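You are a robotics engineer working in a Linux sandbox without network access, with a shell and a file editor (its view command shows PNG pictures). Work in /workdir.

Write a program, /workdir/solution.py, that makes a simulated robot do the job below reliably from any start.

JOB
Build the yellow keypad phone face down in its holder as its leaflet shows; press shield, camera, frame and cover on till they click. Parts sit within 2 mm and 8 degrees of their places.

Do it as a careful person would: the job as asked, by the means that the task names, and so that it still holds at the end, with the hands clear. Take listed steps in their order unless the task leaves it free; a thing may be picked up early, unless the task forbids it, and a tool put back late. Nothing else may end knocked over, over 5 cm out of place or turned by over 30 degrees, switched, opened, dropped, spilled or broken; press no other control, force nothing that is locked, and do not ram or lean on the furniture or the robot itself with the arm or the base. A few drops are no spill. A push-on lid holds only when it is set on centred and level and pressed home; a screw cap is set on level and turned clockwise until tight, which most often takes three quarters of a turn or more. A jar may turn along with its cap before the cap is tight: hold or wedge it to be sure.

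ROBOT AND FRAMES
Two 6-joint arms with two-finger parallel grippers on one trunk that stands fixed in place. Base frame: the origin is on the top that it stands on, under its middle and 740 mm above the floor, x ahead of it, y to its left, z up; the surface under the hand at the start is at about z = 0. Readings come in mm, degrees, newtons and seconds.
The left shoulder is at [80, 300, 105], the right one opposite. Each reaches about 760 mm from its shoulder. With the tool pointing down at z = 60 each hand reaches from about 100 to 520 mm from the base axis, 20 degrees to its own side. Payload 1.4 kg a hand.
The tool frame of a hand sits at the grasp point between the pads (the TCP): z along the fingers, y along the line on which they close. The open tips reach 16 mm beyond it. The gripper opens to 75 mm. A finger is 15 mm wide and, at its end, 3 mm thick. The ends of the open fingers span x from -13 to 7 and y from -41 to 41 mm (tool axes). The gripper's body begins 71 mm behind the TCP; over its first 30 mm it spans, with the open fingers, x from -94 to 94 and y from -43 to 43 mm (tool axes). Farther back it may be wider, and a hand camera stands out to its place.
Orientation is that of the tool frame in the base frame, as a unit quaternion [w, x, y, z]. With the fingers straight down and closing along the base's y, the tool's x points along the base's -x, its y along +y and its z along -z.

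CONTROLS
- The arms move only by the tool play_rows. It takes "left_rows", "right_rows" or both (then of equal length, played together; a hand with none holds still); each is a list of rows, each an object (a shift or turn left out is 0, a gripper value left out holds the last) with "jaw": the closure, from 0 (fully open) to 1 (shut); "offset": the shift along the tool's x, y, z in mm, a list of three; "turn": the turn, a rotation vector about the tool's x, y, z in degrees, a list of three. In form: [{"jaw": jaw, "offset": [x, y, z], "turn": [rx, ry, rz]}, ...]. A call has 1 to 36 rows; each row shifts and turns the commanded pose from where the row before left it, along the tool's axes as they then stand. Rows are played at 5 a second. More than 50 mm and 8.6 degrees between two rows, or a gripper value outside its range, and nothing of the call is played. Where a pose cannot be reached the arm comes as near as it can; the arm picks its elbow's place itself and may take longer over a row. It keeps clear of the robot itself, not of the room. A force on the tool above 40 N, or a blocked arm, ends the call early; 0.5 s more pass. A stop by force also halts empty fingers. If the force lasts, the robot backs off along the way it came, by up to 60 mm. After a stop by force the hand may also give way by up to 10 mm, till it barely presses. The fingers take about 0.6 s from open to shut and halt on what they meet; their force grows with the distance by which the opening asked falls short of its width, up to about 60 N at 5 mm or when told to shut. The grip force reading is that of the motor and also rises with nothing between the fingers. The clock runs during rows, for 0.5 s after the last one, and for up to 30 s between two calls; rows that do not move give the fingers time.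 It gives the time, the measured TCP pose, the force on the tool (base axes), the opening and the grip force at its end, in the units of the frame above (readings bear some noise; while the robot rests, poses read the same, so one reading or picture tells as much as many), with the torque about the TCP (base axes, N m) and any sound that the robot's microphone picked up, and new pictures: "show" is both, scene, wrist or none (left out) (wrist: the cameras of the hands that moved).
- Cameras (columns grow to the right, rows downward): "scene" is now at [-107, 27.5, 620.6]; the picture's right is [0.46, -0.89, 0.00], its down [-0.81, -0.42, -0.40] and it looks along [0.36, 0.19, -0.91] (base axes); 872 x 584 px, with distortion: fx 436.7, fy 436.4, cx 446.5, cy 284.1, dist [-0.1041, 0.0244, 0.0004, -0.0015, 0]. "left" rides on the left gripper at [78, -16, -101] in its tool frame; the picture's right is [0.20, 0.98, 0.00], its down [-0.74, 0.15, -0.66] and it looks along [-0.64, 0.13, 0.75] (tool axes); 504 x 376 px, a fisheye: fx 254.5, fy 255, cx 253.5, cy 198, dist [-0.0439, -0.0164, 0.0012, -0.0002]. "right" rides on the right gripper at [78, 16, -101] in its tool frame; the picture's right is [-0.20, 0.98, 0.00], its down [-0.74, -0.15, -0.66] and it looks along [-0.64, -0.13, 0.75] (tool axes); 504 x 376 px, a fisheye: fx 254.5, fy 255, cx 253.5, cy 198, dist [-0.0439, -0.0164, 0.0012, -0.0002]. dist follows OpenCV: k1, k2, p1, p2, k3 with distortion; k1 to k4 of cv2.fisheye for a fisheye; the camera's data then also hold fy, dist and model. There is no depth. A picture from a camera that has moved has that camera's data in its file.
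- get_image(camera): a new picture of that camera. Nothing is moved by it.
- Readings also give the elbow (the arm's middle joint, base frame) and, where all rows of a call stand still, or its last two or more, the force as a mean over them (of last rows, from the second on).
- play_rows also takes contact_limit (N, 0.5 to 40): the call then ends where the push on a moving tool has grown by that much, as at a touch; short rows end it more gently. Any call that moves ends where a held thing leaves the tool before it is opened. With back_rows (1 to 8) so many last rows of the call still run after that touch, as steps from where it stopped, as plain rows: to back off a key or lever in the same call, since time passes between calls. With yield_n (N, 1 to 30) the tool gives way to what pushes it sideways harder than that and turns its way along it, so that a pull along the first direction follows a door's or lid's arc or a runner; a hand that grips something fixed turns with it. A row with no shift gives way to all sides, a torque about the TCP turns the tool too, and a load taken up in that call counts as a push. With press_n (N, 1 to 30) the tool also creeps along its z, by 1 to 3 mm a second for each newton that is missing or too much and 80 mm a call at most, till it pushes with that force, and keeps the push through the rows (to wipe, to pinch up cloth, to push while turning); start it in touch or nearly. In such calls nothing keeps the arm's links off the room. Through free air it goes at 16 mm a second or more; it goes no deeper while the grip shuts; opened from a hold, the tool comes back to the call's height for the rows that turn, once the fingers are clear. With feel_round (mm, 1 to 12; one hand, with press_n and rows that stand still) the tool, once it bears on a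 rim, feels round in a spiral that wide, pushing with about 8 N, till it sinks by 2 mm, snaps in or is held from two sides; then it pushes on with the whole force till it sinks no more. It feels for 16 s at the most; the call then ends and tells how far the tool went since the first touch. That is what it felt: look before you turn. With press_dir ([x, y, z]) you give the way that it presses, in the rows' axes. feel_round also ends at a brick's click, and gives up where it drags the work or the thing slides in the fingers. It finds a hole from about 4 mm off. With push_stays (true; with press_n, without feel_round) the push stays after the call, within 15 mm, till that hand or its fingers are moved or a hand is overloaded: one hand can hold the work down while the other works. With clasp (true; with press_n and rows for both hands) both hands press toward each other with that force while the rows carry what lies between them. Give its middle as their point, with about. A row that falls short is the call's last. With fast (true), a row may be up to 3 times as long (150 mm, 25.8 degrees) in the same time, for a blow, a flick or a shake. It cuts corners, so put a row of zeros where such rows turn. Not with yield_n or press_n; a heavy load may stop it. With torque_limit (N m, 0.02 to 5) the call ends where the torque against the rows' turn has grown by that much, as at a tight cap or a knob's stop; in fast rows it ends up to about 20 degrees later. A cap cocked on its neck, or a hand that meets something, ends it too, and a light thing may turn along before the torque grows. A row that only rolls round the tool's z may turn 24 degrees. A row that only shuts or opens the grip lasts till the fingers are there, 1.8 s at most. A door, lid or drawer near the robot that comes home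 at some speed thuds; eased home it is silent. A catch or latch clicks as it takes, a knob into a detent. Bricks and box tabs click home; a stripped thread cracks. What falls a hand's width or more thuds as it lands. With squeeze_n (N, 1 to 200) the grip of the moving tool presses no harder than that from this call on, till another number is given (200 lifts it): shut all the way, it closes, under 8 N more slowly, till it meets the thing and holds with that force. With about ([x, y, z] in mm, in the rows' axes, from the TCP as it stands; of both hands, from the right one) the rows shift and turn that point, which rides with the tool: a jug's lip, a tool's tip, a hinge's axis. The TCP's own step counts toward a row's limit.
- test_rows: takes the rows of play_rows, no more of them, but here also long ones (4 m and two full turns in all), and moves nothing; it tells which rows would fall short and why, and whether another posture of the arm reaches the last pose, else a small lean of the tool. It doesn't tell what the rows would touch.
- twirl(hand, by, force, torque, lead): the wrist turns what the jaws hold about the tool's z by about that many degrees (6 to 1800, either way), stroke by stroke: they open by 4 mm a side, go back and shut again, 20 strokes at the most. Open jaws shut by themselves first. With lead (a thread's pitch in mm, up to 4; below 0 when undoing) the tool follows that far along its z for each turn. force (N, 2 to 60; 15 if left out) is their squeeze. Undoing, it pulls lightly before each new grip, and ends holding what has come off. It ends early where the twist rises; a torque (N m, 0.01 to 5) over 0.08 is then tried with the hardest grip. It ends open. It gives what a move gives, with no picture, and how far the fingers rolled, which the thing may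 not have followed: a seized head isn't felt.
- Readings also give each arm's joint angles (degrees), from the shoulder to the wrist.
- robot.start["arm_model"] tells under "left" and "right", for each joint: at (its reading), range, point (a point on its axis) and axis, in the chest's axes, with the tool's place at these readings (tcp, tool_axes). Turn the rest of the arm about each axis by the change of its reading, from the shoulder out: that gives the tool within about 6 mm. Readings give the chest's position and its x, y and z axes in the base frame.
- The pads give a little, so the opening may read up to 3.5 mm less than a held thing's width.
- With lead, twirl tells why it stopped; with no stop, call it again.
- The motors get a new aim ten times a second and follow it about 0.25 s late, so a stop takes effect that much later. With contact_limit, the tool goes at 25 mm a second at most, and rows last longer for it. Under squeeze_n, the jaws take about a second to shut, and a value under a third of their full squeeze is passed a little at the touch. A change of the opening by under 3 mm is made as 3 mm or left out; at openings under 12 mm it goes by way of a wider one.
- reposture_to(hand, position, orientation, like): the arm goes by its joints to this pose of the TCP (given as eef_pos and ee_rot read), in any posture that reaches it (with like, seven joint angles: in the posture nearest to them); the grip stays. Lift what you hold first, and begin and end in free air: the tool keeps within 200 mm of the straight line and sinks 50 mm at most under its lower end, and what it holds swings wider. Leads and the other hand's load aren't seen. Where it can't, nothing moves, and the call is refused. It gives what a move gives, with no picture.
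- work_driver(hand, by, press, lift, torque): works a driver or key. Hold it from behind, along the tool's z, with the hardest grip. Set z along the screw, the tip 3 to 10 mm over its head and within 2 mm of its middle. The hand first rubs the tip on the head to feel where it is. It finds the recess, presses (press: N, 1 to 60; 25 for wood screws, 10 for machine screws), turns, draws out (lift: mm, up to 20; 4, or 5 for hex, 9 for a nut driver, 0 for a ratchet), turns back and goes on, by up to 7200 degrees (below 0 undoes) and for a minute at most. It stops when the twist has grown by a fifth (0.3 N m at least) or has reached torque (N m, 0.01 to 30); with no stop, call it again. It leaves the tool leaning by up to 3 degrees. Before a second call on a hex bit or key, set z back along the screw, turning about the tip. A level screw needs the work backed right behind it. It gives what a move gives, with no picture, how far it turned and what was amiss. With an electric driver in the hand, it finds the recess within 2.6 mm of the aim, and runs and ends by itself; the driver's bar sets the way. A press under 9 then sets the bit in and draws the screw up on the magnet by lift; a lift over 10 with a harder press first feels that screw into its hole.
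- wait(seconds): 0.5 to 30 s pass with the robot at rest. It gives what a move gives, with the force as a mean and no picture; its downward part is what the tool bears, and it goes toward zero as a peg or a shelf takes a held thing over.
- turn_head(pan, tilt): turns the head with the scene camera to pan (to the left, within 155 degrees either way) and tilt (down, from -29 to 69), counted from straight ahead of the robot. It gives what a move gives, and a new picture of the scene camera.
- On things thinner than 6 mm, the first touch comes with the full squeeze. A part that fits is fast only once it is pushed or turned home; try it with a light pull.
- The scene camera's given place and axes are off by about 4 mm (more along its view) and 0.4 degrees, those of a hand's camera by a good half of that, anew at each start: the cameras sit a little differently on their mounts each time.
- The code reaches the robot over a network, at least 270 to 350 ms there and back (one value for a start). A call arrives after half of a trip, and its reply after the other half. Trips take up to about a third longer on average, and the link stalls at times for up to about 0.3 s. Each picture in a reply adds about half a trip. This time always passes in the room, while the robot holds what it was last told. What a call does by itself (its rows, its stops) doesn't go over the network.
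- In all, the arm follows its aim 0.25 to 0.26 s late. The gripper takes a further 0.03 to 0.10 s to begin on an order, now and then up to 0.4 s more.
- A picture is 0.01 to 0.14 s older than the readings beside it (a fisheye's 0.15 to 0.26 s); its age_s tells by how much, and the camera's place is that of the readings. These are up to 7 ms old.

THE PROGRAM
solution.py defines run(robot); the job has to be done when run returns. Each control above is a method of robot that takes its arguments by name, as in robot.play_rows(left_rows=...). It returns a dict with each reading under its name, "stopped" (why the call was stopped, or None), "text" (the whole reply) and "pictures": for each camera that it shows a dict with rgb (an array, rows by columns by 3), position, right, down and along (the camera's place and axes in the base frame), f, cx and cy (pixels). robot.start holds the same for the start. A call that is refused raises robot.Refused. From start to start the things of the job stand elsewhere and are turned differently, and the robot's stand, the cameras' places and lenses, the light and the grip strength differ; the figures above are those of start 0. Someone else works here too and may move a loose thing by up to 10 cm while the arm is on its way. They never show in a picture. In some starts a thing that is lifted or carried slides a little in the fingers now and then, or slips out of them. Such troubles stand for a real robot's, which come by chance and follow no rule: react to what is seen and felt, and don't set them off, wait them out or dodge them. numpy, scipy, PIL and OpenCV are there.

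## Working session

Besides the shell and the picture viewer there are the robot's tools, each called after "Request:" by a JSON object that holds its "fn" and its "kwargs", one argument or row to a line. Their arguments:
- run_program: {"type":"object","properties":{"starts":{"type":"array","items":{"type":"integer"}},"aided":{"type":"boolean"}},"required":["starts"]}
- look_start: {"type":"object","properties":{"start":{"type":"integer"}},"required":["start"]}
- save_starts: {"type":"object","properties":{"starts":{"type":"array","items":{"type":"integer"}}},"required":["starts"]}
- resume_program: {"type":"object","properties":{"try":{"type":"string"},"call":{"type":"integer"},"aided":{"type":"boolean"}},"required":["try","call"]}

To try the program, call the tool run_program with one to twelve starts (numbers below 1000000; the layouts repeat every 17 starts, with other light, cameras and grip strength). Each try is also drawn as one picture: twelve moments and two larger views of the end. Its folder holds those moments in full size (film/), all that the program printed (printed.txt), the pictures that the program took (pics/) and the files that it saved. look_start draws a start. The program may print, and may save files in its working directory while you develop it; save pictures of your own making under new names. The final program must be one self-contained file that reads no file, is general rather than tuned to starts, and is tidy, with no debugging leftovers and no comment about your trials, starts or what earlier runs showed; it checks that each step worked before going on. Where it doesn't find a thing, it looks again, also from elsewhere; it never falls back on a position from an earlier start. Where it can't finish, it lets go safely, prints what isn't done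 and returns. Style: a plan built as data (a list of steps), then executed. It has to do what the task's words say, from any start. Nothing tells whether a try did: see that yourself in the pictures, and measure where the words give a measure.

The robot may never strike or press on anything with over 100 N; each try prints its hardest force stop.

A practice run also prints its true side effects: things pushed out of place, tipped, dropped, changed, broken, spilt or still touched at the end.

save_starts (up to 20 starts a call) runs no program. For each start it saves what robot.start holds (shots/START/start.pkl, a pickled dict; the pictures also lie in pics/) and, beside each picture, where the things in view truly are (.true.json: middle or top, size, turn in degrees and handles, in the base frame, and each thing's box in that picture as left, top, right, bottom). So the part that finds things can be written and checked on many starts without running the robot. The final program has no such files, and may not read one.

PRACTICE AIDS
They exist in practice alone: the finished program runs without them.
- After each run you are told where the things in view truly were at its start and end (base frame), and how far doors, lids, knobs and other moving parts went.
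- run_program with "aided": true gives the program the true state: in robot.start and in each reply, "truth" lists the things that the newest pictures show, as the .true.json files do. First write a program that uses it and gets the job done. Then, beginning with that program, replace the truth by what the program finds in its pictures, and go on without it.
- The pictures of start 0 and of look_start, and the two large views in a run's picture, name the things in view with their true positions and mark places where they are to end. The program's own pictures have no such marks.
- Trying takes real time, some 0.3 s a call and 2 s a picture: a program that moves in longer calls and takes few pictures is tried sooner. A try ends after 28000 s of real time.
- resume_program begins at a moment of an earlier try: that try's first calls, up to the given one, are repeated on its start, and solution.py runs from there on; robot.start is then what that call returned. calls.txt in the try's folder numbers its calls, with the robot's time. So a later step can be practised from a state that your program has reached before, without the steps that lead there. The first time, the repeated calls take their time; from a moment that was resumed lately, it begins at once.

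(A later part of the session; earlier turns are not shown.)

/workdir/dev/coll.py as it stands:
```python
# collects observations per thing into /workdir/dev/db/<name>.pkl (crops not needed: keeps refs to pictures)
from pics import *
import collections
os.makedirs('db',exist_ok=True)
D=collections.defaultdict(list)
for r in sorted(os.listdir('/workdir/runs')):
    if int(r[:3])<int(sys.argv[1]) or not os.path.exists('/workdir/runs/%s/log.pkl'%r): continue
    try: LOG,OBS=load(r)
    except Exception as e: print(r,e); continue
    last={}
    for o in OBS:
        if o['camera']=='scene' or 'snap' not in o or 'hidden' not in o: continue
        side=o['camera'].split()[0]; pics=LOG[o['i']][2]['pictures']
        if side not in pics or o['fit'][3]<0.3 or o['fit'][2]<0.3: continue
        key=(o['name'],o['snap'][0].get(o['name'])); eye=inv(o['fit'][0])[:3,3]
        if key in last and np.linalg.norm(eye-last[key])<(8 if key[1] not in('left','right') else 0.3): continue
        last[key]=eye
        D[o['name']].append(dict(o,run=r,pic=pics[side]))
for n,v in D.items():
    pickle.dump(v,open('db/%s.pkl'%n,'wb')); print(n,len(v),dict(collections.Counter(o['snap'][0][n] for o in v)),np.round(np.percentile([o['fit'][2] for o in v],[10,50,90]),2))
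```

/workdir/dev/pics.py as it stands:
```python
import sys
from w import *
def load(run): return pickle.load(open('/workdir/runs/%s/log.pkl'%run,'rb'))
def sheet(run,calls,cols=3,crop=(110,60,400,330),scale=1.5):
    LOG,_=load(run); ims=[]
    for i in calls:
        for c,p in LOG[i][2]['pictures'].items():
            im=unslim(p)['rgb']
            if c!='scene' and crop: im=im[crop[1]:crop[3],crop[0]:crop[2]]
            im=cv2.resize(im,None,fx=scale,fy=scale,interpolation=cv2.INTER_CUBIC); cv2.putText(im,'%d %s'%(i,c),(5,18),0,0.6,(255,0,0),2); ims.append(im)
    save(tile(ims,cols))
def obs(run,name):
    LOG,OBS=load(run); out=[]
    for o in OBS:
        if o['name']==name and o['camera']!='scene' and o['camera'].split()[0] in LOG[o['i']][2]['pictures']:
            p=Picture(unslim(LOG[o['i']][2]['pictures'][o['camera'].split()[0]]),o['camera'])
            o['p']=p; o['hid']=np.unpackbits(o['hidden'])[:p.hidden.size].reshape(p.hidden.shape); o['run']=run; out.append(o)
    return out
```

Request:
{"fn": "run_program", "kwargs": {
  "starts": [9,3,7,0,12,11],
  "aided": true
}}

```text
start 9: the program ran to its end; ended at 1175 s after 426 calls; force stops 0; side effects: none; picture: runs/017_start9/film.png
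truly, at the start (base frame, mm): front shell middle [411.0, 99.0, 18.0], turned -86.0 degrees; rubber keypad middle [174.0, -121.0, 16.0], turned -93.0 degrees; display module middle [224.0, 34.0, 2.0], turned -152.0 degrees; blue earpiece middle [149.0, -197.0, 15.0], turned -93.0 degrees; circuit board middle [405.0, 185.0, 15.0], turned -86.0 degrees; torch lamp middle [445.0, -80.0, 2.0], turned 87.0 degrees; vibration motor middle [299.0, -203.0, 16.0], turned -93.0 degrees; ringer speaker middle [338.0, -205.0, 15.0], turned -93.0 degrees; sim card middle [376.0, -207.0, 13.0], turned -93.0 degrees; green battery middle [342.0, -128.0, 16.0], turned -93.0 degrees; shield can middle [486.0, -42.0, 2.0], turned 74.0 degrees; square camera middle [224.0, -200.0, 15.0], turned -93.0 degrees; inner frame middle [398.0, 271.0, 18.0], turned -86.0 degrees; battery cover middle [392.0, 357.0, 17.0], turned -86.0 degrees; housing rack middle [402.0, 228.0, 7.0], turned -86.0 degrees; zoom lens middle [330.0, -372.0, 48.0], turned -90.0 degrees
truly, at the end (base frame, mm): front shell middle [345.0, -30.0, 27.0], turned -90.0 degrees; torch lamp middle [446.0, -78.0, 2.0], turned 87.0 degrees; inner frame middle [345.0, -30.0, 31.0], turned -90.0 degrees; battery cover middle [345.0, -30.0, 35.0], turned -90.0 degrees; spacer tube middle [305.0, -442.0, 23.0], turned -90.0 degrees; collar middle [240.0, -442.0, 6.0], turned -90.0 degrees; sim tray packet middle [305.0, 475.0, 14.0], turned -15.0 degrees; zoom lens middle [330.0, -372.0, 48.0], turned -90.0 degrees; microscope camera middle [245.0, -370.0, 21.0], turned -90.0 degrees; lamp bracket middle [297.0, -523.0, 10.0], turned -90.0 degrees; dimmer knob middle [365.0, -442.0, 9.0], turned -90.0 degrees; adapter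 ring middle [240.0, -298.0, 12.0], turned -90.0 degrees; clamp nut middle [315.0, -305.0, 12.0], turned -90.0 degrees; screen bracket middle [425.0, -464.0, 9.0], turned -90.0 degrees; microscope base middle [330.0, -670.0, 20.0], turned -90.0 degrees; housing rack middle [402.0, 228.0, 7.0], turned -86.0 degrees

start 3: the program ran to its end; ended at 1104 s after 410 calls; force stops 0; side effects: none; picture: runs/017_start3/film.png
truly, at the start (base frame, mm): front shell middle [370.0, -18.0, 18.0], turned -88.0 degrees; rubber keypad middle [277.0, -243.0, 16.0], turned -91.0 degrees; display module middle [182.0, -55.0, 2.0], turned -36.0 degrees; blue earpiece middle [254.0, -319.0, 15.0], turned -91.0 degrees; circuit board middle [367.0, 68.0, 15.0], turned -88.0 degrees; torch lamp middle [205.0, -221.0, 2.0], turned -97.0 degrees; vibration motor middle [404.0, -321.0, 16.0], turned -91.0 degrees; ringer speaker middle [444.0, -322.0, 15.0], turned -91.0 degrees; sim card middle [482.0, -322.0, 13.0], turned -91.0 degrees; green battery middle [445.0, -245.0, 16.0], turned -91.0 degrees; shield can middle [211.0, -121.0, 2.0], turned -55.0 degrees; square camera middle [329.0, -320.0, 15.0], turned -91.0 degrees; inner frame middle [365.0, 154.0, 18.0], turned -88.0 degrees; battery cover middle [362.0, 240.0, 17.0], turned -88.0 degrees; small parts rack middle [367.0, -279.0, 7.0], turned -91.0 degrees; sim tray packet middle [305.0, 375.0, 14.0], turned -15.0 degrees
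truly, at the end (base frame, mm): front shell middle [345.0, -130.0, 27.0], turned -90.0 degrees; torch lamp middle [204.0, -224.0, 2.0], turned -97.0 degrees; inner frame middle [345.0, -130.0, 31.0], turned -91.0 degrees; battery cover middle [345.0, -130.0, 35.0], turned -91.0 degrees; zoom lens middle [330.0, -472.0, 48.0], turned -90.0 degrees; microscope camera middle [245.0, -470.0, 21.0], turned -90.0 degrees; adapter ring middle [240.0, -398.0, 12.0], turned -90.0 degrees; clamp nut middle [315.0, -405.0, 12.0], turned -90.0 degrees; spacer tube middle [305.0, -542.0, 23.0], turned -90.0 degrees; sim tray packet middle [305.0, 375.0, 14.0], turned -15.0 degrees; collar middle [240.0, -542.0, 6.0], turned -90.0 degrees; dimmer knob middle [365.0, -542.0, 9.0], turned -90.0 degrees; lamp bracket middle [297.0, -623.0, 10.0], turned -90.0 degrees; screen bracket middle [425.0, -564.0, 9.0], turned -90.0 degrees; small parts rack middle [366.0, -279.0, 7.0], turned -91.0 degrees; solder paste middle [535.0, -465.0, 20.0], turned -90.0 degrees

start 7: the program ran to its end; ended at 870 s after 308 calls; force stops 1, the hardest at 40 N; side effects: none; picture: runs/017_start7/film.png
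truly, at the start (base frame, mm): front shell middle [302.0, 115.0, 18.0], turned -70.0 degrees; rubber keypad middle [275.0, -130.0, 16.0], turned -90.0 degrees; display module middle [180.0, -50.0, 2.0], turned 91.0 degrees; blue earpiece middle [253.0, -207.0, 15.0], turned -90.0 degrees; circuit board middle [273.0, 196.0, 15.0], turned -70.0 degrees; torch lamp middle [446.0, 8.0, 2.0], turned -40.0 degrees; vibration motor middle [403.0, -207.0, 16.0], turned -90.0 degrees; ringer speaker middle [443.0, -207.0, 15.0], turned -90.0 degrees; sim card middle [481.0, -207.0, 13.0], turned -90.0 degrees; green battery middle [443.0, -130.0, 16.0], turned -90.0 degrees; shield can middle [496.0, 28.0, 2.0], turned 4.0 degrees; square camera middle [328.0, -207.0, 15.0], turned -90.0 degrees; inner frame middle [244.0, 277.0, 18.0], turned -70.0 degrees; battery cover middle [215.0, 358.0, 17.0], turned -70.0 degrees; zoom lens middle [330.0, -372.0, 48.0], turned -90.0 degrees; clamp nut middle [315.0, -305.0, 12.0], turned -90.0 degrees
truly, at the end (base frame, mm): front shell middle [345.0, -30.0, 27.0], turned -90.0 degrees; circuit board middle [345.0, -31.0, 29.0], turned -90.0 degrees; torch lamp middle [398.0, -15.0, 31.0], turned -89.0 degrees; vibration motor middle [377.0, -15.0, 33.0], turned -84.0 degrees; ringer speaker middle [445.0, -207.0, 15.0], turned -90.0 degrees; sim card middle [477.0, -211.0, 14.0], turned -90.0 degrees; green battery middle [444.0, -130.0, 16.0], turned -90.0 degrees; shield can middle [375.0, -41.0, 31.0], turned -89.0 degrees; square camera middle [398.0, -31.0, 31.0], turned -90.0 degrees; inner frame middle [244.0, 277.0, 18.0], turned -70.0 degrees; battery cover middle [215.0, 358.0, 17.0], turned -70.0 degrees; spacer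 tube middle [305.0, -442.0, 23.0], turned -90.0 degrees; collar middle [240.0, -442.0, 6.0], turned -90.0 degrees; sim tray packet middle [305.0, 475.0, 14.0], turned -15.0 degrees; microscope camera middle [245.0, -370.0, 21.0], turned -90.0 degrees; zoom lens middle [330.0, -372.0, 48.0], turned -90.0 degrees

start 0: the program ran to its end; ended at 1200 s after 472 calls; force stops 0; side effects: none; picture: runs/017_start0/film.png
truly, at the start (base frame, mm): front shell middle [295.0, 276.0, 18.0], turned -74.0 degrees; rubber keypad middle [273.0, 41.0, 16.0], turned -87.0 degrees; display module middle [162.0, 165.0, 2.0], turned -85.0 degrees; blue earpiece middle [255.0, -37.0, 15.0], turned -87.0 degrees; circuit board middle [271.0, 359.0, 15.0], turned -74.0 degrees; torch lamp middle [457.0, -27.0, 8.0], turned 88.0 degrees; vibration motor middle [405.0, -29.0, 16.0], turned -87.0 degrees; ringer speaker middle [445.0, -27.0, 15.0], turned -87.0 degrees; sim card middle [483.0, -25.0, 13.0], turned -87.0 degrees; green battery middle [441.0, 50.0, 16.0], turned -87.0 degrees; shield can middle [425.0, 242.0, 2.0], turned -6.0 degrees; square camera middle [330.0, -33.0, 15.0], turned -87.0 degrees; inner frame middle [247.0, 442.0, 18.0], turned -74.0 degrees; battery cover middle [222.0, 524.0, 17.0], turned -74.0 degrees; screen bracket middle [425.0, -264.0, 9.0], turned -90.0 degrees; dimmer knob middle [365.0, -242.0, 9.0], turned -90.0 degrees
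truly, at the end (base frame, mm): front shell middle [345.0, 170.0, 27.0], turned -90.0 degrees; inner frame middle [345.0, 170.0, 31.0], turned -90.0 degrees; battery cover middle [345.0, 170.0, 35.0], turned -90.0 degrees; housing rack middle [259.0, 400.0, 7.0], turned -74.0 degrees; microscope base middle [330.0, -470.0, 20.0], turned -90.0 degrees; focus arm middle [296.0, -612.0, 20.0], turned -90.0 degrees; lamp bracket middle [297.0, -323.0, 10.0], turned -90.0 degrees; spacer tube middle [305.0, -242.0, 23.0], turned -90.0 degrees; collar middle [240.0, -242.0, 6.0], turned -90.0 degrees; ring light middle [430.0, -612.0, 11.0], turned -90.0 degrees; dimmer knob middle [365.0, -242.0, 9.0], turned -90.0 degrees; screen bracket middle [425.0, -264.0, 9.0], turned -90.0 degrees; zoom lens middle [330.0, -172.0, 48.0], turned -90.0 degrees; microscope camera middle [245.0, -170.0, 21.0], turned -90.0 degrees; microscope parts rack middle [352.0, -765.0, 11.0], turned -90.0 degrees; microscope leaflet middle [614.0, -450.0, 133.0], turned -90.0 degrees

start 12: the program ran to its end; ended at 371 s after 135 calls; force stops 0; side effects: none; picture: runs/017_start12/film.png
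truly, at the start (base frame, mm): front shell middle [248.0, -8.0, 18.0], turned -87.0 degrees; rubber keypad middle [275.0, -230.0, 16.0], turned -90.0 degrees; display module middle [414.0, -402.0, 2.0], turned 174.0 degrees; blue earpiece middle [253.0, -307.0, 15.0], turned -90.0 degrees; circuit board middle [244.0, 77.0, 15.0], turned -87.0 degrees; torch lamp middle [169.0, -113.0, 2.0], turned 22.0 degrees; vibration motor middle [403.0, -307.0, 16.0], turned -90.0 degrees; ringer speaker middle [443.0, -307.0, 15.0], turned -90.0 degrees; sim card middle [481.0, -307.0, 13.0], turned -90.0 degrees; green battery middle [443.0, -230.0, 16.0], turned -90.0 degrees; shield can middle [445.0, -92.0, 2.0], turned -63.0 degrees; square camera middle [328.0, -307.0, 15.0], turned -90.0 degrees; inner frame middle [239.0, 163.0, 18.0], turned -87.0 degrees; battery cover middle [235.0, 249.0, 17.0], turned -87.0 degrees; small parts rack middle [365.0, -265.0, 7.0], turned -90.0 degrees; sim tray packet middle [305.0, 375.0, 14.0], turned -15.0 degrees
truly, at the end (base frame, mm): front shell middle [315.0, -64.0, 12.0], turned -90.0 degrees; rubber keypad middle [285.0, -75.0, 18.0], turned -102.0 degrees; display module middle [339.0, -74.0, 11.0], turned -91.0 degrees; blue earpiece middle [371.0, -64.0, 10.0], turned -90.0 degrees; circuit board middle [318.0, -79.0, 24.0], turned -88.0 degrees; torch lamp middle [169.0, -113.0, 2.0], turned 22.0 degrees; vibration motor middle [403.0, -307.0, 16.0], turned -90.0 degrees; ringer speaker middle [443.0, -307.0, 15.0], turned -90.0 degrees; sim card middle [481.0, -307.0, 13.0], turned -90.0 degrees; green battery middle [443.0, -230.0, 16.0], turned -90.0 degrees; shield can middle [445.0, -92.0, 2.0], turned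 -63.0 degrees; square camera middle [328.0, -307.0, 15.0], turned -90.0 degrees; inner frame middle [239.0, 163.0, 18.0], turned -87.0 degrees; battery cover middle [235.0, 249.0, 17.0], turned -87.0 degrees; sim tray packet middle [305.0, 375.0, 14.0], turned -15.0 degrees; small parts rack middle [365.0, -265.0, 7.0], turned -90.0 degrees
~~~^^^^^^^^^^^
  File "solution.py", line 692, in pose
    return self.between(outer, name)[0]
           ~~~~~~~~~~~~^^^^^^^^^^^^^
  File "solution.py", line 687, in between
    (origin, outer_slope), (place, slope) = self.locate(outer), self.locate(name)
                                                                ~~~~~~~~~~~^^^^^^
  File "solution.py", line 681, in locate
    outer, slope = self.locate(self.parents[name])
                               ~~~~~~~~~~~~^^^^^^
KeyError: 'board'

start 11: the program ran to its end; ended at 1289 s after 478 calls; force stops 0; side effects: none; picture: runs/017_start11/film.png
truly, at the start (base frame, mm): front shell middle [386.0, 108.0, 18.0], turned -84.0 degrees; rubber keypad middle [277.0, -144.0, 16.0], turned -82.0 degrees; display module middle [480.0, -18.0, 2.0], turned 47.0 degrees; blue earpiece middle [266.0, -224.0, 15.0], turned -82.0 degrees; circuit board middle [378.0, 194.0, 15.0], turned -84.0 degrees; torch lamp middle [186.0, -78.0, 2.0], turned 144.0 degrees; vibration motor middle [414.0, -203.0, 16.0], turned -82.0 degrees; ringer speaker middle [454.0, -198.0, 15.0], turned -82.0 degrees; sim card middle [492.0, -193.0, 13.0], turned -82.0 degrees; green battery middle [443.0, -122.0, 16.0], turned -82.0 degrees; shield can middle [241.0, 109.0, 2.0], turned 115.0 degrees; square camera middle [340.0, -214.0, 15.0], turned -82.0 degrees; inner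 frame middle [369.0, 279.0, 18.0], turned -84.0 degrees; battery cover middle [360.0, 365.0, 17.0], turned -84.0 degrees; zoom lens middle [330.0, -372.0, 48.0], turned -90.0 degrees; housing rack middle [373.0, 237.0, 7.0], turned -84.0 degrees
truly, at the end (base frame, mm): front shell middle [345.0, -30.0, 27.0], turned -90.0 degrees; torch lamp middle [184.0, -80.0, 2.0], turned 144.0 degrees; inner frame middle [345.0, -30.0, 31.0], turned -90.0 degrees; battery cover middle [345.0, -30.0, 35.0], turned -90.0 degrees; spacer tube middle [305.0, -442.0, 23.0], turned -90.0 degrees; collar middle [240.0, -442.0, 6.0], turned -90.0 degrees; sim tray packet middle [305.0, 475.0, 14.0], turned -15.0 degrees; zoom lens middle [330.0, -372.0, 48.0], turned -90.0 degrees; microscope camera middle [245.0, -370.0, 21.0], turned -90.0 degrees; lamp bracket middle [297.0, -523.0, 10.0], turned -90.0 degrees; dimmer knob middle [365.0, -442.0, 9.0], turned -90.0 degrees; adapter ring middle [240.0, -298.0, 12.0], turned -90.0 degrees; clamp nut middle [315.0, -305.0, 12.0], turned -90.0 degrees; screen bracket middle [425.0, -464.0, 9.0], turned -90.0 degrees; microscope base middle [330.0, -670.0, 20.0], turned -90.0 degrees; housing rack middle [373.0, 237.0, 7.0], turned -84.0 degrees
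```

```bash
cd /workdir; f() { grep -v "   see" runs/$1/lines.txt | grep -v "in hand\|pick err\|  open\|fingers 0\|lined" | cut -c1-175; }; echo "### 0"; f 017_start0 | sed -n '/===== display/,$p'; echo "### 12"; f 017_start12 | head -12
```

```text
### 0
[84] ===== display
[86] left axis 0 spin 0 pitch 0 cost 8.45
[104]   down  [-0.18 -0.15  0.09 -0.13  0.73 -0.23] [-0.18 -0.15] [-1.8, -0.1, 0.4] [] [[366.0, 170.0, 26.0], [23.0, 28.0], -90.0, 1]
[110] RESULT display [-0.14 -0.05 -0.09 -0.1   0.01 -0.36] 3 [[366.0, 170.0, 25.0], [24.0, 27.0], -90.0, 0]
[110] ===== board
[110] left axis 0 spin 0 pitch 0 cost 7.04
[124]   down  [-0.02 -0.53 -0.04 -0.4   0.32  0.11] [-0.01 -0.56] [-1.5, 0.9, 1.8] [] [[344.0, 170.0, 29.0], [28.0, 31.0], -90.0, 0]
[130] RESULT board [-0.06 -0.61  0.55 -0.59  0.   -0.03] 3 [[344.0, 170.0, 29.0], [28.0, 31.0], -90.0, 0]
[130] ===== camera
[130] left axis 0 spin 0 pitch 0 cost 10.24
[141]   down  [0.09 0.97 0.31 0.47 0.08 0.05] [0.09 0.97] [-1.6, 0.6, 0.6] [] [[397.0, 170.0, 33.0], [31.0, 35.0], -90.0, 0]
[145]   down  [ 0.13  0.9   0.22  0.33 -0.27  0.12] [0.13 0.9 ] [-1.5, 1.1, 1.0] [] [[397.0, 170.0, 33.0], [31.0, 35.0], -90.0, 0]
[149]   down  [ 0.1   0.84  0.29  0.39 -0.11  0.05] [0.1  0.84] [-1.4, 0.6, 0.5] [] [[397.0, 170.0, 33.0], [31.0, 35.0], -90.0, 0]
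[157]   down  [ 0.4  -0.8   1.18  0.12 -0.07 -0.04] [ 0.4 -0.8] [-1.2, 0.5, 0.5] [] [[395.0, 170.0, 34.0], [32.0, 36.0], -90.0, 1]
[164]   down  [ 0.28  0.93  0.23  0.36  0.07 -0.06] [0.28 0.93] [-2.6, 1.1, 0.6] [] [[397.0, 170.0, 33.0], [31.0, 35.0], -90.0, 1]
[171] RESULT camera [ 0.48 -1.19 -0.76  1.48  4.63 -0.55] 3 [[398.0, 170.0, 32.0], [30.0, 34.0], -90.0, 0]
[175]   touch camera [-0.12 -0.12  2.03  0.36 -0.81 -0.72] [-1.9, 0.9, 3.6]
[176]   press 8 [ 0.2   0.13  1.03  0.45 -0.8  -0.59] [0.2, 0.4, 7.6] []
[177]   press 14 [-0.41 -0.24 -0.57  0.43 -0.63 -0.64] [-1.0, 0.6, 13.1] []
[178]   press 20 [-0.75 -0.18 -2.51  0.54 -0.38 -0.77] [-0.8, 0.6, 18.7] ['heard: snap']
[180] PRESSED camera True
[183] RESULT camera [  0.56   0.08  -0.65  -4.69   4.19 -10.65] 3 [[397.0, 170.0, 31.0], [29.0, 33.0], -90.0, 0]
[183] ===== shield
[185] left axis 1 spin 0 pitch 0 cost 9.41
[202]   down  [ 0.39 -0.02  0.57  0.2   0.41 -0.02] [ 0.39 -0.02] [-1.7, 1.8, 1.2] [] [[377.0, 164.0, 32.0], [30.0, 35.0], -90.0, 1]
[208] RESULT shield [-0.06 -0.24  1.65 -0.12  0.19  0.15] 3 [[377.0, 164.0, 32.0], [30.0, 34.0], -90.0, 0]
[212]   touch shield [ 0.24 -0.25  0.   -0.04 -0.18  0.19] [-2.3, 0.8, 2.2]
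[213]   press 8 [ 0.34 -0.16 -0.92 -0.03 -0.17  0.18] [-1.0, -0.4, 6.5] []
[214]   press 14 [ 0.31  0.14 -2.06  0.    0.02  0.21] [0.2, -1.1, 12.8] []
[215]   press 20 [ 0.13 -0.03 -4.23  0.01  0.37  0.23] [0.9, -0.1, 18.2] ['heard: snap']
[217] PRESSED shield True
[220] RESULT shield [-0.14  0.03  1.   -1.52 -0.51  0.04] 3 [[377.0, 164.0, 31.0], [29.0, 33.0], -90.0, 0]
[220] ===== motor
[220] left axis 0 spin 0 pitch 5 cost 15.99
[227] TROUBLE the fingers do not get round the motor
[229] left axis 0 spin 0 pitch 5 cost 16.00
[248]   down  [ 0.32  0.32  0.41 -0.66  0.13  0.05] [0.32 0.32] [-2.3, 2.0, 1.2] [] [[377.0, 186.0, 32.0], [30.0, 35.0], -90.0, 2]
[254] RESULT motor [  0.75   0.26  -0.05  -1.21 -11.35  -0.13] 3 [[377.0, 185.0, 31.0], [29.0, 34.0], -90.0, 0]
[254] ===== lamp
[256] left axis 0 spin 180 pitch 15 cost 26.44
[271] TROUBLE the fingers did not close on the lamp
[273] left axis 0 spin 180 pitch 15 cost 26.53
[286] TROUBLE the fingers did not close on the lamp
[288] ===== sim
[288] left axis 1 spin 0 pitch 25 cost 37.70
[299] TROUBLE the fingers did not close on the sim
[301] left axis 1 spin 0 pitch 20 cost 32.70
[326]   down  [ 0.21  0.34  2.81  0.17 -0.16  0.09] [1.98 0.68] [-1.7, 1.0, 4.3] [] [[335.0, 169.0, 33.0], [32.0, 33.0], -90.0, 1]
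[328]   down  [ 0.11  0.33  2.95  0.17 -0.07  0.03] [2.07 0.71] [-2.5, 0.1, 3.4] [] [[335.0, 169.0, 33.0], [32.0, 33.0], -90.0, 1]
[334]   down  [ 0.32  0.77  3.06  0.07 -0.1   0.05] [2.42 1.17] [-2.4, 2.3, 3.0] [] [[335.0, 169.0, 33.0], [32.0, 33.0], -90.0, 1]
[338]   down  [ 0.08 -0.18  3.1   0.12 -0.13 -0.  ] [2.25 0.23] [-1.6, 1.4, 3.1] [] [[334.0, 169.0, 33.0], [32.0, 33.0], -90.0, 1]
[344]   down  [ 0.03  0.35  3.16 -0.23 -0.    0.15] [2.26 0.77] [-2.4, -0.5, 2.6] [] [[335.0, 169.0, 33.0], [32.0, 33.0], -90.0, 1]
[351] RESULT sim [-0.26 -0.32  0.62  1.12  0.55  0.22] 3 [[334.0, 169.0, 29.0], [29.0, 30.0], -90.0, 0]
[351] ===== speaker
[351] left axis 1 spin 0 pitch 15 cost 27.00
[370]   down  [-0.42  0.54  1.09  0.5  -0.46 -0.11] [-0.42  0.54] [-1.4, -0.3, 3.4] [] [[293.0, 170.0, 33.0], [31.0, 36.0], -90.0, 0]
[376] RESULT speaker [-1.43  0.52  0.96  0.08  4.48 -2.19] 3 [[293.0, 170.0, 32.0], [29.0, 36.0], -90.0, 5]
[376] ===== frame
[376] left axis 0 spin 0 pitch 0 cost 7.04
[393]   down  [-0.24 -0.02  0.3  -0.35  0.39  0.23] [-0.24 -0.02] [-2.1, 1.3, 1.7] [] [[344.0, 170.0, 32.0], [27.0, 37.0], -90.0, 0]
[399] RESULT frame [-0.12  0.05  0.94 -0.25  0.09  0.1 ] 3 [[344.0, 170.0, 32.0], [27.0, 37.0], -90.0, 0]
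[403]   touch frame [ 0.6   0.44 -0.21  0.12 -0.04  0.11] [-0.3, -0.2, 1.3]
[404]   press 8 [ 0.1   0.28 -1.42  0.2   0.05  0.07] [0.7, 0.0, 8.8] []
[405]   press 14 [ 0.03 -0.26 -2.68  0.19  0.09  0.04] [-1.9, 0.6, 13.3] []
[406]   press 20 [-0.23 -0.09 -3.47  0.24  0.18  0.06] [1.7, -0.1, 19.1] []
[407]   press 26 [-0.19  0.19 -5.22  0.33  0.31  0.11] [0.0, 0.0, 23.2] ['heard: snap']
[409] PRESSED frame True
[412]   touch frame [ 0.19  0.32 -0.76  0.    0.37 -0.15] [-0.8, 0.6, 1.1]
[413]   press 8 [ 0.22  0.32 -1.68 -0.06  0.39 -0.03] [0.7, -1.3, 7.6] []
[414]   press 14 [-0.1   0.18 -2.47 -0.02  0.43 -0.03] [0.7, -0.9, 13.2] []
[415]   press 20 [-0.19  0.23 -3.47 -0.04  0.48  0.03] [1.2, -0.3, 20.2] []
[416]   press 26 [-0.68  0.5  -4.65  0.05  0.68  0.08] [1.2, 0.1, 24.3] []
[417]   press 32 [-2.71  1.46 -7.98  0.42  1.27  0.03] [1.2, -1.3, 28.6] []
[419] PRESSED frame False
[422] RESULT frame [-0.07  0.26 -0.52 -0.08  0.37 -0.18] 3 [[345.0, 170.0, 31.0], [26.0, 35.0], -90.0, 0]
[422] ===== battery
[422] left axis 0 spin 0 pitch 0 cost 10.29
[436]   down  [ 0.1   0.14 -0.24 -0.36  0.18  0.07] [ 0.15 -0.02] [-0.8, 1.2, 1.5] [] [[335.0, 170.0, 34.0], [31.0, 37.0], -90.0, 0]
[442] RESULT battery [ 0.34  0.32 -0.29  0.16 -0.79 -0.11] 3 [[336.0, 170.0, 34.0], [31.0, 36.0], -90.0, 0]
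[442] ===== cover
[442] left axis 0 spin 0 pitch 0 cost 7.43
[453]   down  [-0.06 -0.1   0.36 -0.52 -0.03  0.01] [-0.06 -0.1 ] [-1.7, 0.6, 3.2] [] [[345.0, 170.0, 36.0], [32.0, 40.0], -90.0, 1]
[459] RESULT cover [-0.18 -0.07  0.92  0.21 -0.12 -0.04] 3 [[345.0, 170.0, 36.0], [32.0, 40.0], -90.0, 0]
[464]   touch cover [-0.07 -0.44 -0.11 -0.05 -0.06  0.19] [-1.3, 1.2, 3.1]
[465]   press 8 [-0.13 -0.73 -1.   -0.03 -0.1   0.13] [0.7, -1.4, 7.7] []
[466]   press 14 [-0.08 -0.68 -1.9  -0.07 -0.11  0.19] [1.4, -2.1, 14.0] []
[467]   press 20 [-0.14 -0.48 -4.1  -0.1   0.05  0.29] [-0.6, -1.5, 17.7] ['heard: snap']
[469] PRESSED cover True
[472] RESULT cover [ 0.01  0.03 -0.11  0.07 -0.09 -0.14] 3 [[345.0, 170.0, 35.0], [31.0, 38.0], -90.0, 0]
### 12
[13]   touch board [ 0.39  0.04  0.01  0.5  -0.37 -0.07] [-1.5, 1.2, 4.1]
[19]   touch holder [ 0.08  0.3   0.48 -0.16 -0.02  0.44] [-2.3, -1.2, 3.2]
[24]   touch battery [ 1.53 -0.09  0.33 -0.37 -0.35  0.05] [-0.8, -1.1, 1.5]
[28]   touch board [ 0.87  2.29  1.21  0.74 -0.28  0.13] [0.6, 0.3, 1.4]
[29] ===== shell
[29] right axis 0 spin 0 pitch 0 cost 8.56
[37] TROUBLE the right arm stopped short: stopped in row 6 (right hand): the held thing left the tool; the commanded pose is now the measured one
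[41] right axis 0 spin 0 pitch 0 cost 7.88
[58] TROUBLE the fingers did not close on the shell
[60] ===== earpiece
[60] right axis 0 spin 0 pitch 0 cost 8.59
[68] TROUBLE the earpiece and the shell are not both to be seen
```

```bash
cd /workdir; f() { grep -v "   see" runs/$1/lines.txt | grep "TROUBLE\|RESULT\|PRESSED\|axis\|NO GR" | sed 's/ 3 \[\[/ [[/' | cut -c1-125; }; for s in 9 3 7 11; do echo "### $s"; f 017_start$s | grep -v "axis . spin [0-9]* pitch [05] "; done
```

```text
### 9
[48] RESULT shell [-0.01  0.   -0.19 -0.71 -1.01  0.06] [[345.0, -30.0, 27.0], [22.0, 31.0], -90.0, 0]
[68] RESULT earpiece [ 0.04 -0.04  0.52  0.98  1.02  0.75] [[400.0, -30.0, 25.0], [24.0, 27.0], -89.0, 0]
[85] RESULT keypad [ 0.2  -0.44  0.21  0.56 -0.25 -0.29] [[313.0, -30.0, 25.0], [22.0, 27.0], -90.0, 0]
[107] RESULT display [ 0.   -0.45  0.52  0.53  0.   -0.24] [[366.0, -30.0, 25.0], [24.0, 27.0], -90.0, 0]
[117] TROUBLE the left arm stopped short: stopped in row 5 (left hand): the held thing left the tool; the commanded pose is n
[145] RESULT board [ 0.13 -0.14  0.24 -0.47  0.98  0.13] [[345.0, -30.0, 29.0], [28.0, 31.0], -90.0, 0]
[164] RESULT camera [ 0.13 -0.21 -1.16 -3.48 -0.72 -3.16] [[397.0, -30.0, 32.0], [30.0, 34.0], -90.0, 0]
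[172] PRESSED camera True
[175] RESULT camera [-0.16 -0.4  -0.74 -6.6  -1.83 -0.99] [[397.0, -30.0, 31.0], [29.0, 33.0], -93.0, 0]
[177] right axis 1 spin 180 pitch 10 cost 21.50
[178] TROUBLE the shield is not where it was
[202] RESULT shield [-0.44 -0.08  1.85  0.64  1.08  1.2 ] [[377.0, -36.0, 32.0], [30.0, 34.0], -89.0, 0]
[211] PRESSED shield True
[214] RESULT shield [-0.09  0.04  1.22 -0.45 -1.49  0.72] [[377.0, -36.0, 31.0], [29.0, 33.0], -89.0, 0]
[231] RESULT motor [ 0.46 -0.53  1.46 -0.27 -2.46  0.59] [[377.0, -15.0, 31.0], [29.0, 34.0], -90.0, 0]
[246] TROUBLE the lamp did not come up with the fingers
[263] TROUBLE the lamp did not come up with the fingers
[301] RESULT sim [ 0.35  0.23  1.13  0.92 -0.26  0.44] [[334.0, -31.0, 29.0], [29.0, 30.0], -90.0, 0]
[320] RESULT speaker [-0.07  0.58  1.18  1.58  0.35  0.09] [[293.0, -33.0, 31.0], [29.0, 34.0], -90.0, 0]
[338] RESULT frame [-0.03  0.69 -0.66 -0.    1.12  0.2 ] [[344.0, -30.0, 32.0], [27.0, 37.0], -90.0, 0]
[350] PRESSED frame True
[363] PRESSED frame False
[366] RESULT frame [ 0.29  0.91 -0.47  0.02  0.7  -0.19] [[345.0, -30.0, 31.0], [26.0, 35.0], -90.0, 0]
[390] RESULT battery [-0.04  0.2  -0.1   0.19 -0.83 -0.02] [[336.0, -30.0, 34.0], [31.0, 36.0], -90.0, 0]
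[414] RESULT cover [-0.62 -0.98 -1.47  1.3   1.31  0.03] [[345.0, -30.0, 36.0], [32.0, 40.0], -90.0, 0]
[423] PRESSED cover True
[426] RESULT cover [ 0.21  0.17 -0.43  0.48 -0.07 -0.18] [[345.0, -30.0, 35.0], [31.0, 38.0], -90.0, 0]
### 3
[45] RESULT shell [ 0.18 -0.04  0.49 -0.71  0.09 -0.2 ] [[345.0, -130.0, 27.0], [22.0, 31.0], -90.0, 0]
[67] RESULT earpiece [ 0.    0.13  0.35 -2.81  1.61  0.79] [[401.0, -130.0, 25.0], [24.0, 27.0], -90.0, 0]
[116] RESULT keypad [ 0.05 -0.15  0.4   0.47 -0.5  -0.4 ] [[313.0, -130.0, 25.0], [22.0, 27.0], -90.0, 0]
[135] RESULT display [ 0.11 -0.8   0.6  -0.06  0.46 -0.08] [[366.0, -130.0, 25.0], [24.0, 27.0], -90.0, 0]
[158] RESULT board [ 0.15 -0.38  0.28 -0.57  0.43 -0.24] [[344.0, -130.0, 29.0], [28.0, 31.0], -90.0, 0]
[174] RESULT camera [-0.83 -0.71 -0.52  1.1  -9.79  4.42] [[397.0, -130.0, 32.0], [30.0, 34.0], -90.0, 0]
[183] PRESSED camera True
[186] RESULT camera [-0.89  0.13 -0.86 -6.26 -7.31  0.91] [[397.0, -130.0, 31.0], [29.0, 33.0], -90.0, 0]
[189] TROUBLE the shield is not where it was
[210] RESULT shield [ 0.17 -0.21  1.19 -0.95  0.8  -0.29] [[378.0, -137.0, 32.0], [30.0, 34.0], -90.0, 0]
[218] PRESSED shield True
[221] RESULT shield [ 0.17  0.16  0.38 -0.75  0.83 -0.14] [[378.0, -137.0, 31.0], [29.0, 33.0], -90.0, 0]
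[241] RESULT motor [ 0.35 -0.64  1.44 -1.94  0.59 -0.01] [[377.0, -115.0, 31.0], [29.0, 34.0], -90.0, 0]
[249] TROUBLE the lamp did not come up with the fingers
[258] TROUBLE the lamp did not come up with the fingers
[290] RESULT sim [ 0.01  0.11  0.54 -0.12  0.83  1.23] [[334.0, -130.0, 29.0], [29.0, 30.0], -89.0, 0]
[309] RESULT speaker [-0.21 -0.13  0.76  0.83 -0.67 -0.06] [[292.0, -133.0, 31.0], [29.0, 34.0], -90.0, 0]
[309] left axis 0 spin 0 pitch 20 cost 32.04
[332] RESULT frame [-0.67  0.59  0.22  0.28  0.93 -0.62] [[345.0, -129.0, 32.0], [27.0, 37.0], -90.0, 0]
[342] PRESSED frame True
[352] PRESSED frame False
[355] RESULT frame [-0.14  0.11 -0.13  0.06 -0.09 -0.54] [[345.0, -130.0, 31.0], [26.0, 35.0], -90.0, 0]
[374] RESULT battery [-0.04  0.34 -0.17  0.15 -1.07  0.24] [[336.0, -130.0, 34.0], [31.0, 37.0], -90.0, 0]
[374] left axis 0 spin 0 pitch 20 cost 32.02
[398] RESULT cover [-0.21  0.68  0.6   0.29  0.74  0.  ] [[345.0, -130.0, 36.0], [32.0, 40.0], -91.0, 0]
[407] PRESSED cover True
[410] RESULT cover [-0.37  0.17 -0.33  0.21  0.05 -0.04] [[345.0, -130.0, 35.0], [31.0, 38.0], -91.0, 0]
### 7
[43] RESULT shell [ 0.08  0.03 -0.33 -0.51 -0.69 -0.16] [[345.0, -30.0, 27.0], [22.0, 31.0], -90.0, 0]
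[65] RESULT earpiece [ 0.18 -0.73  1.02 -8.62  2.68 -5.5 ] [[400.0, -30.0, 27.0], [24.0, 30.0], -98.0, 18]
[87] RESULT keypad [-0.07 -0.07  0.06  0.63 -0.19 -0.48] [[313.0, -30.0, 25.0], [22.0, 27.0], -90.0, 0]
[116] RESULT display [ 0.28 -0.53  0.36  0.17  0.72  0.07] [[366.0, -31.0, 25.0], [24.0, 27.0], -90.0, 0]
[138] RESULT board [ 0.21 -0.44  1.44  0.56  0.17 -0.08] [[345.0, -30.0, 30.0], [28.0, 33.0], -90.0, 1]
[161] RESULT camera [-0.52 -1.19 -0.96  2.22 -7.61 -0.96] [[397.0, -31.0, 32.0], [30.0, 34.0], -90.0, 0]
[168] PRESSED camera True
[171] RESULT camera [-0.05 -0.85 -0.7  -3.85 -5.6  -0.66] [[397.0, -30.0, 31.0], [29.0, 33.0], -90.0, 0]
[173] left axis 1 spin 0 pitch 15 cost 26.59
[224] RESULT shield [ 3.1  -0.98  2.21 -0.49 -3.19  0.24] [[378.0, -41.0, 32.0], [29.0, 35.0], -90.0, 5]
[236] PRESSED shield False
[239] RESULT shield [ 3.65 -0.62  1.33 -0.22 -4.07  0.36] [[378.0, -41.0, 32.0], [29.0, 35.0], -90.0, 5]
[259] RESULT motor [ 0.44 -1.48  1.44 -5.49 -1.63  1.67] [[377.0, -15.0, 32.0], [29.0, 36.0], -89.0, 7]
[268] TROUBLE the lamp and the board are not both to be seen
[285] TROUBLE the fingers did not close on the lamp
[296] TROUBLE the fingers did not close on the sim
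[306] TROUBLE the fingers did not close on the sim
### 11
[49] RESULT shell [-0.21 -0.28  0.04 -0.77 -0.98 -0.09] [[345.0, -30.0, 27.0], [22.0, 31.0], -90.0, 0]
[83] RESULT earpiece [-0.04  0.39  0.6   2.86 -0.23 -0.62] [[401.0, -30.0, 25.0], [24.0, 27.0], -90.0, 0]
[107] RESULT keypad [ 0.09 -0.17  0.55  0.54 -0.13 -0.13] [[314.0, -30.0, 25.0], [22.0, 27.0], -90.0, 0]
[125] RESULT display [ 0.15 -0.59  0.55  0.19  0.41  0.04] [[366.0, -30.0, 25.0], [24.0, 27.0], -90.0, 0]
[152] RESULT board [ 0.25 -0.08  0.46 -0.53  0.07  0.08] [[345.0, -30.0, 29.0], [28.0, 31.0], -90.0, 0]
[211] RESULT camera [-0.76 -0.73 -0.52 -0.5  -6.32 -6.35] [[397.0, -30.0, 32.0], [30.0, 34.0], -90.0, 0]
[218] PRESSED camera True
[221] RESULT camera [ 0.08 -0.7  -0.78  1.3  -1.58 -4.73] [[397.0, -30.0, 31.0], [29.0, 33.0], -90.0, 0]
[248] RESULT shield [-0.18 -0.24  1.42  0.47 -1.19 -0.33] [[378.0, -38.0, 32.0], [30.0, 34.0], 90.0, 0]
[258] PRESSED shield True
[261] RESULT shield [-0.21  0.14  0.93  0.67 -0.55 -0.31] [[377.0, -37.0, 31.0], [29.0, 33.0], 90.0, 0]
[283] RESULT motor [ 0.2  -0.56  1.83 -2.07 -1.57 -1.39] [[377.0, -14.0, 32.0], [29.0, 35.0], -90.0, 10]
[290] TROUBLE the lamp did not come up with the fingers
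[299] TROUBLE the lamp did not come up with the fingers
[343] RESULT sim [ 0.13 -0.03  1.02  2.06  0.48 -0.48] [[334.0, -30.0, 29.0], [29.0, 30.0], -90.0, 0]
[364] RESULT speaker [ 0.88  0.19  1.55  0.03 -2.68  0.32] [[292.0, -34.0, 32.0], [29.0, 36.0], -90.0, 5]
[394] RESULT frame [-0.3   0.53 -1.93 -0.46  0.85  0.01] [[344.0, -30.0, 32.0], [27.0, 37.0], -90.0, 0]
[404] PRESSED frame True
[415] PRESSED frame False
[418] RESULT frame [-0.07  0.51 -0.57  0.04 -0.39  0.16] [[345.0, -30.0, 31.0], [26.0, 35.0], -90.0, 0]
[436] RESULT battery [-0.05  0.57 -0.41  0.56 -0.71  0.05] [[335.0, -30.0, 34.0], [31.0, 36.0], -90.0, 0]
[465] RESULT cover [-0.32  0.19  1.16  0.22  0.67  0.01] [[345.0, -30.0, 36.0], [32.0, 40.0], -90.0, 0]
[475] PRESSED cover True
[478] RESULT cover [ 0.13 -0.03  0.29  0.41  0.65 -0.26] [[345.0, -30.0, 35.0], [31.0, 38.0], -90.0, 0]
```

```bash
cd /workdir/dev; python coll.py 10 | cut -c1-150; python -c "
from pics import *
LOG,OBS=load('017_start12')
print(LOG[37][2]['text'][:300]); print([ (i,l[0],list(l[2]['pictures'])) for i,l in enumerate(LOG) if 35<=i<=44])
for i in (36,40,41): print([t for t in LOG[i][2].get('truth',[]) if 'shell' in t['name']])
sheet('017_start12',[36,42],cols=2,crop=None,scale=1.3)
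"
```

```text
holder 679 {None: 679} [0.78 0.87 0.91]
housing rack 176 {None: 176} [0.68 0.76 0.8 ]
shell 340 {'housing rack': 54, 'left': 40, 'holder': 229, 'right': 13, None: 4} [0.61 0.74 0.79]
small rack 255 {None: 255} [0.75 0.81 0.86]
earpiece 150 {'small rack': 53, 'left': 17, 'shell': 45, 'right': 33, None: 2} [0.67 0.87 0.91]
display 100 {None: 41, 'left': 13, 'shell': 28, 'right': 18} [0.54 0.76 0.84]
keypad 127 {'small rack': 43, 'left': 10, 'shell': 38, 'right': 36} [0.84 0.91 0.93]
board 385 {'housing rack': 74, 'left': 19, 'shell': 265, 'right': 16, None: 11} [0.69 0.82 0.85]
camera 101 {'small rack': 26, 'right': 17, 'board': 56, 'left': 2} [0.53 0.73 0.93]
shield 111 {None: 22, 'right': 14, 'board': 62, 'left': 13} [0.79 0.9  0.93]
motor 53 {'small rack': 24, 'board': 17, 'right': 11, 'left': 1} [0.65 0.86 0.93]
lamp 34 {None: 28, 'right': 3, 'board': 2, 'left': 1} [0.46 0.85 0.93]
sim 59 {'small rack': 25, 'right': 17, 'board': 13, 'left': 4} [0.76 0.92 0.95]
speaker 44 {'small rack': 20, 'right': 9, 'board': 13, 'left': 2} [0.81 0.87 0.89]
frame 94 {'housing rack': 17, 'left': 12, 'shell': 65} [0.7  0.83 0.88]
battery 72 {'small rack': 48, 'left': 3, 'frame': 12, 'right': 9} [0.75 0.83 0.86]
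cover 55 {'housing rack': 14, 'left': 9, 'frame': 32} [0.82 0.89 0.91]
time: 102.0
left_eef_pos: [252.6, 455.9, 167.3]
left_ee_rot: [0.203, -0.324, 0.92, 0.087]
left_contact_force: [0.9, 0.0, 0.5]
left_mean force: [-0.02, 0.13, 0.09]
left_wrist_torque: [0.0, 0.0, 0.01]
left_width: 0.0
left_grasp_force: 10.2
left_joint angles: [-37.7, -18.5, 0.0, 111.3, 61.6, 92.1, 0.7]
[(35, 'play_rows', ['right']), (36, 'play_rows', ['right']), (37, 'play_rows', []), (38, 'play_rows', []), (39, 'play_rows', []), (40, 'turn_head', ['scene']), (41, 'play_rows', ['right']), (42, 'play_rows', ['right']), (43, 'play_rows', ['right']), (44, 'play_rows', ['right'])]
[{'name': 'front shell', 'centre': [318.0, -77.0, 18.0], 'size': [56.0, 134.0, 9.0], 'yaw': -84.0, 'tilt': 31, 'foot_top_z': [0.0, 37.0]}]
[{'name': 'front shell', 'centre': [318.0, -77.0, 18.0], 'size': [56.0, 134.0, 9.0], 'yaw': -84.0, 'tilt': 31, 'foot_top_z': [0.0, 37.0]}]
[{'name': 'front shell', 'centre': [318.0, -77.0, 18.0], 'size': [56.0, 134.0, 9.0], 'yaw': -84.0, 'tilt': 31, 'foot_top_z': [0.0, 37.0]}]
```

View /workdir/tmp/a.png

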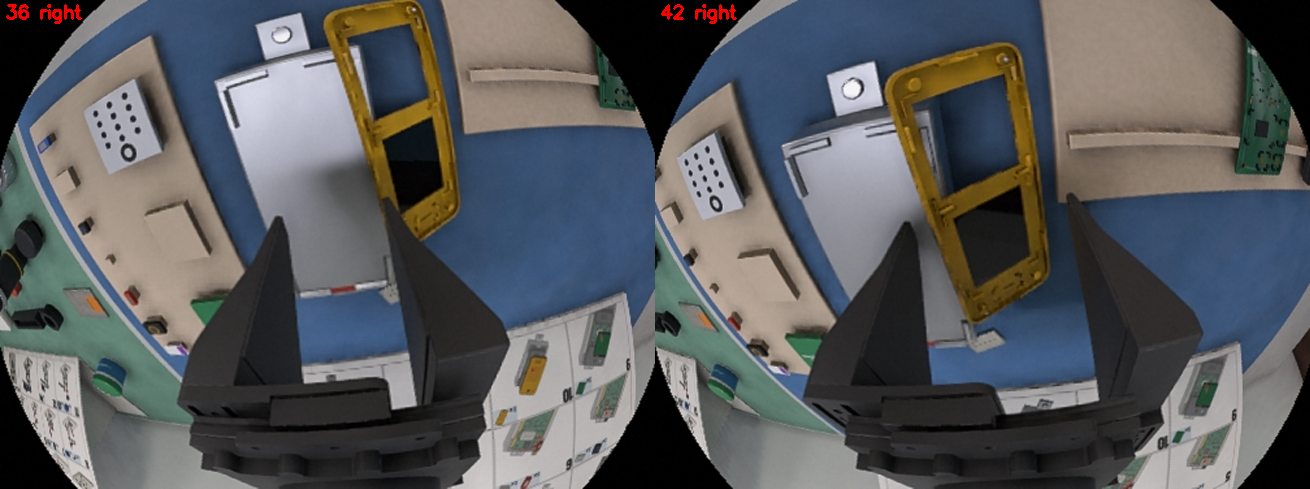

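```bash
cd /workdir/dev; python -c "
from pics import *
for r in sorted(os.listdir('../runs')):
    if int(r[:3])<10: continue
    LOG,OBS=load(r)
    for i,l in enumerate(LOG):
        if l[2].get('stopped'):
            print(r,i,l[2]['stopped'][:60],'t',LOG[i-1][2].get('time'),l[2]['time'],[ (s,LOG[i-1][2].get(s+'_eef_pos'),l[2][s+'_eef_pos'],l[2][s+'_width'],len(l[1][s+'_rows'])) for s in('left','right') if s+'_rows' in l[1]],[x for x in l[2]['text'].split('\n') if 'heard' in x])
LOG,OBS=load('017_start9')
for i in range(117,126): print([t for t in LOG[i][2].get('truth',[]) if 'board' in t['name']])
"; awk '/===== lamp/,/===== sim/' ../runs/017_start11/lines.txt | cut -c1-130 | head -24
```

```text
[283] ===== lamp
[285] right axis 0 spin 180 pitch 0 cost 10.05
[286]    see lamp m 0.86 v 1.00 s 1.03 [ 1.31  1.89 -0.04 -0.01 -0.    0.2 ]
[287]    see lamp m 0.80 v 1.00 s 1.14 [-0.29 -0.45  0.2   0.01 -0.02 -0.  ]
[288]    see lamp m 0.73 v 1.00 s 1.96 [-0.7  -0.36  0.34 -0.03 -0.02 -0.3 ]
[288]   pick err [-0.25 -0.28 -0.54  0.   -0.21  0.15] 1
[290]    see lamp m -0.10 v 0.32 s 0.05 [-0.   -0.01  0.04  0.06 -0.   -0.  ]
[290]    see lamp m -0.10 v 0.32 s 0.05 [-0.   -0.01  0.04  0.06 -0.   -0.  ]
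[290] TROUBLE the lamp did not come up with the fingers
[294] right axis 0 spin 180 pitch 0 cost 10.06
[295]    see lamp m 0.93 v 1.00 s 0.42 [ 0.4   0.81 -0.04  0.   -0.    0.12]
[296]    see lamp m 0.92 v 1.00 s 0.99 [-0.33 -0.3   0.18 -0.   -0.01  0.39]
[297]    see lamp m 0.75 v 1.00 s 1.15 [ 0.04  0.49 -0.16 -0.04  0.01 -0.05]
[297]   pick err [-0.36  0.81  0.46 -0.11  0.07 -0.35] 1
[299]    see lamp m -0.02 v 0.44 s 0.23 [-0.    0.33 -0.06 -0.25 -0.   -0.  ]
[299]    see lamp m -0.02 v 0.44 s 0.23 [-0.    0.33 -0.06 -0.25 -0.   -0.  ]
[299] TROUBLE the lamp did not come up with the fingers
[301] ===== simTraceback (most recent call last):
  File "<string>", line 5, in <module>
    LOG,OBS=load(r)
            ~~~~^^^
  File "/workdir/dev/pics.py", line 3, in load
    def load(run): return pickle.load(open('/workdir/runs/%s/log.pkl'%run,'rb'))
                                      ~~~~^^^^^^^^^^^^^^^^^^^^^^^^^^^^^^^^^^^^^
FileNotFoundError: [Errno 2] No such file or directory: '/workdir/runs/013_start0/log.pkl'
```

```bash
cd /workdir/dev; python -c "
from pics import *
sheet('017_start11',[287,288,290,298,299],cols=3,crop=(170,130,340,270),scale=3)
"
```

```text
(no output)
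```

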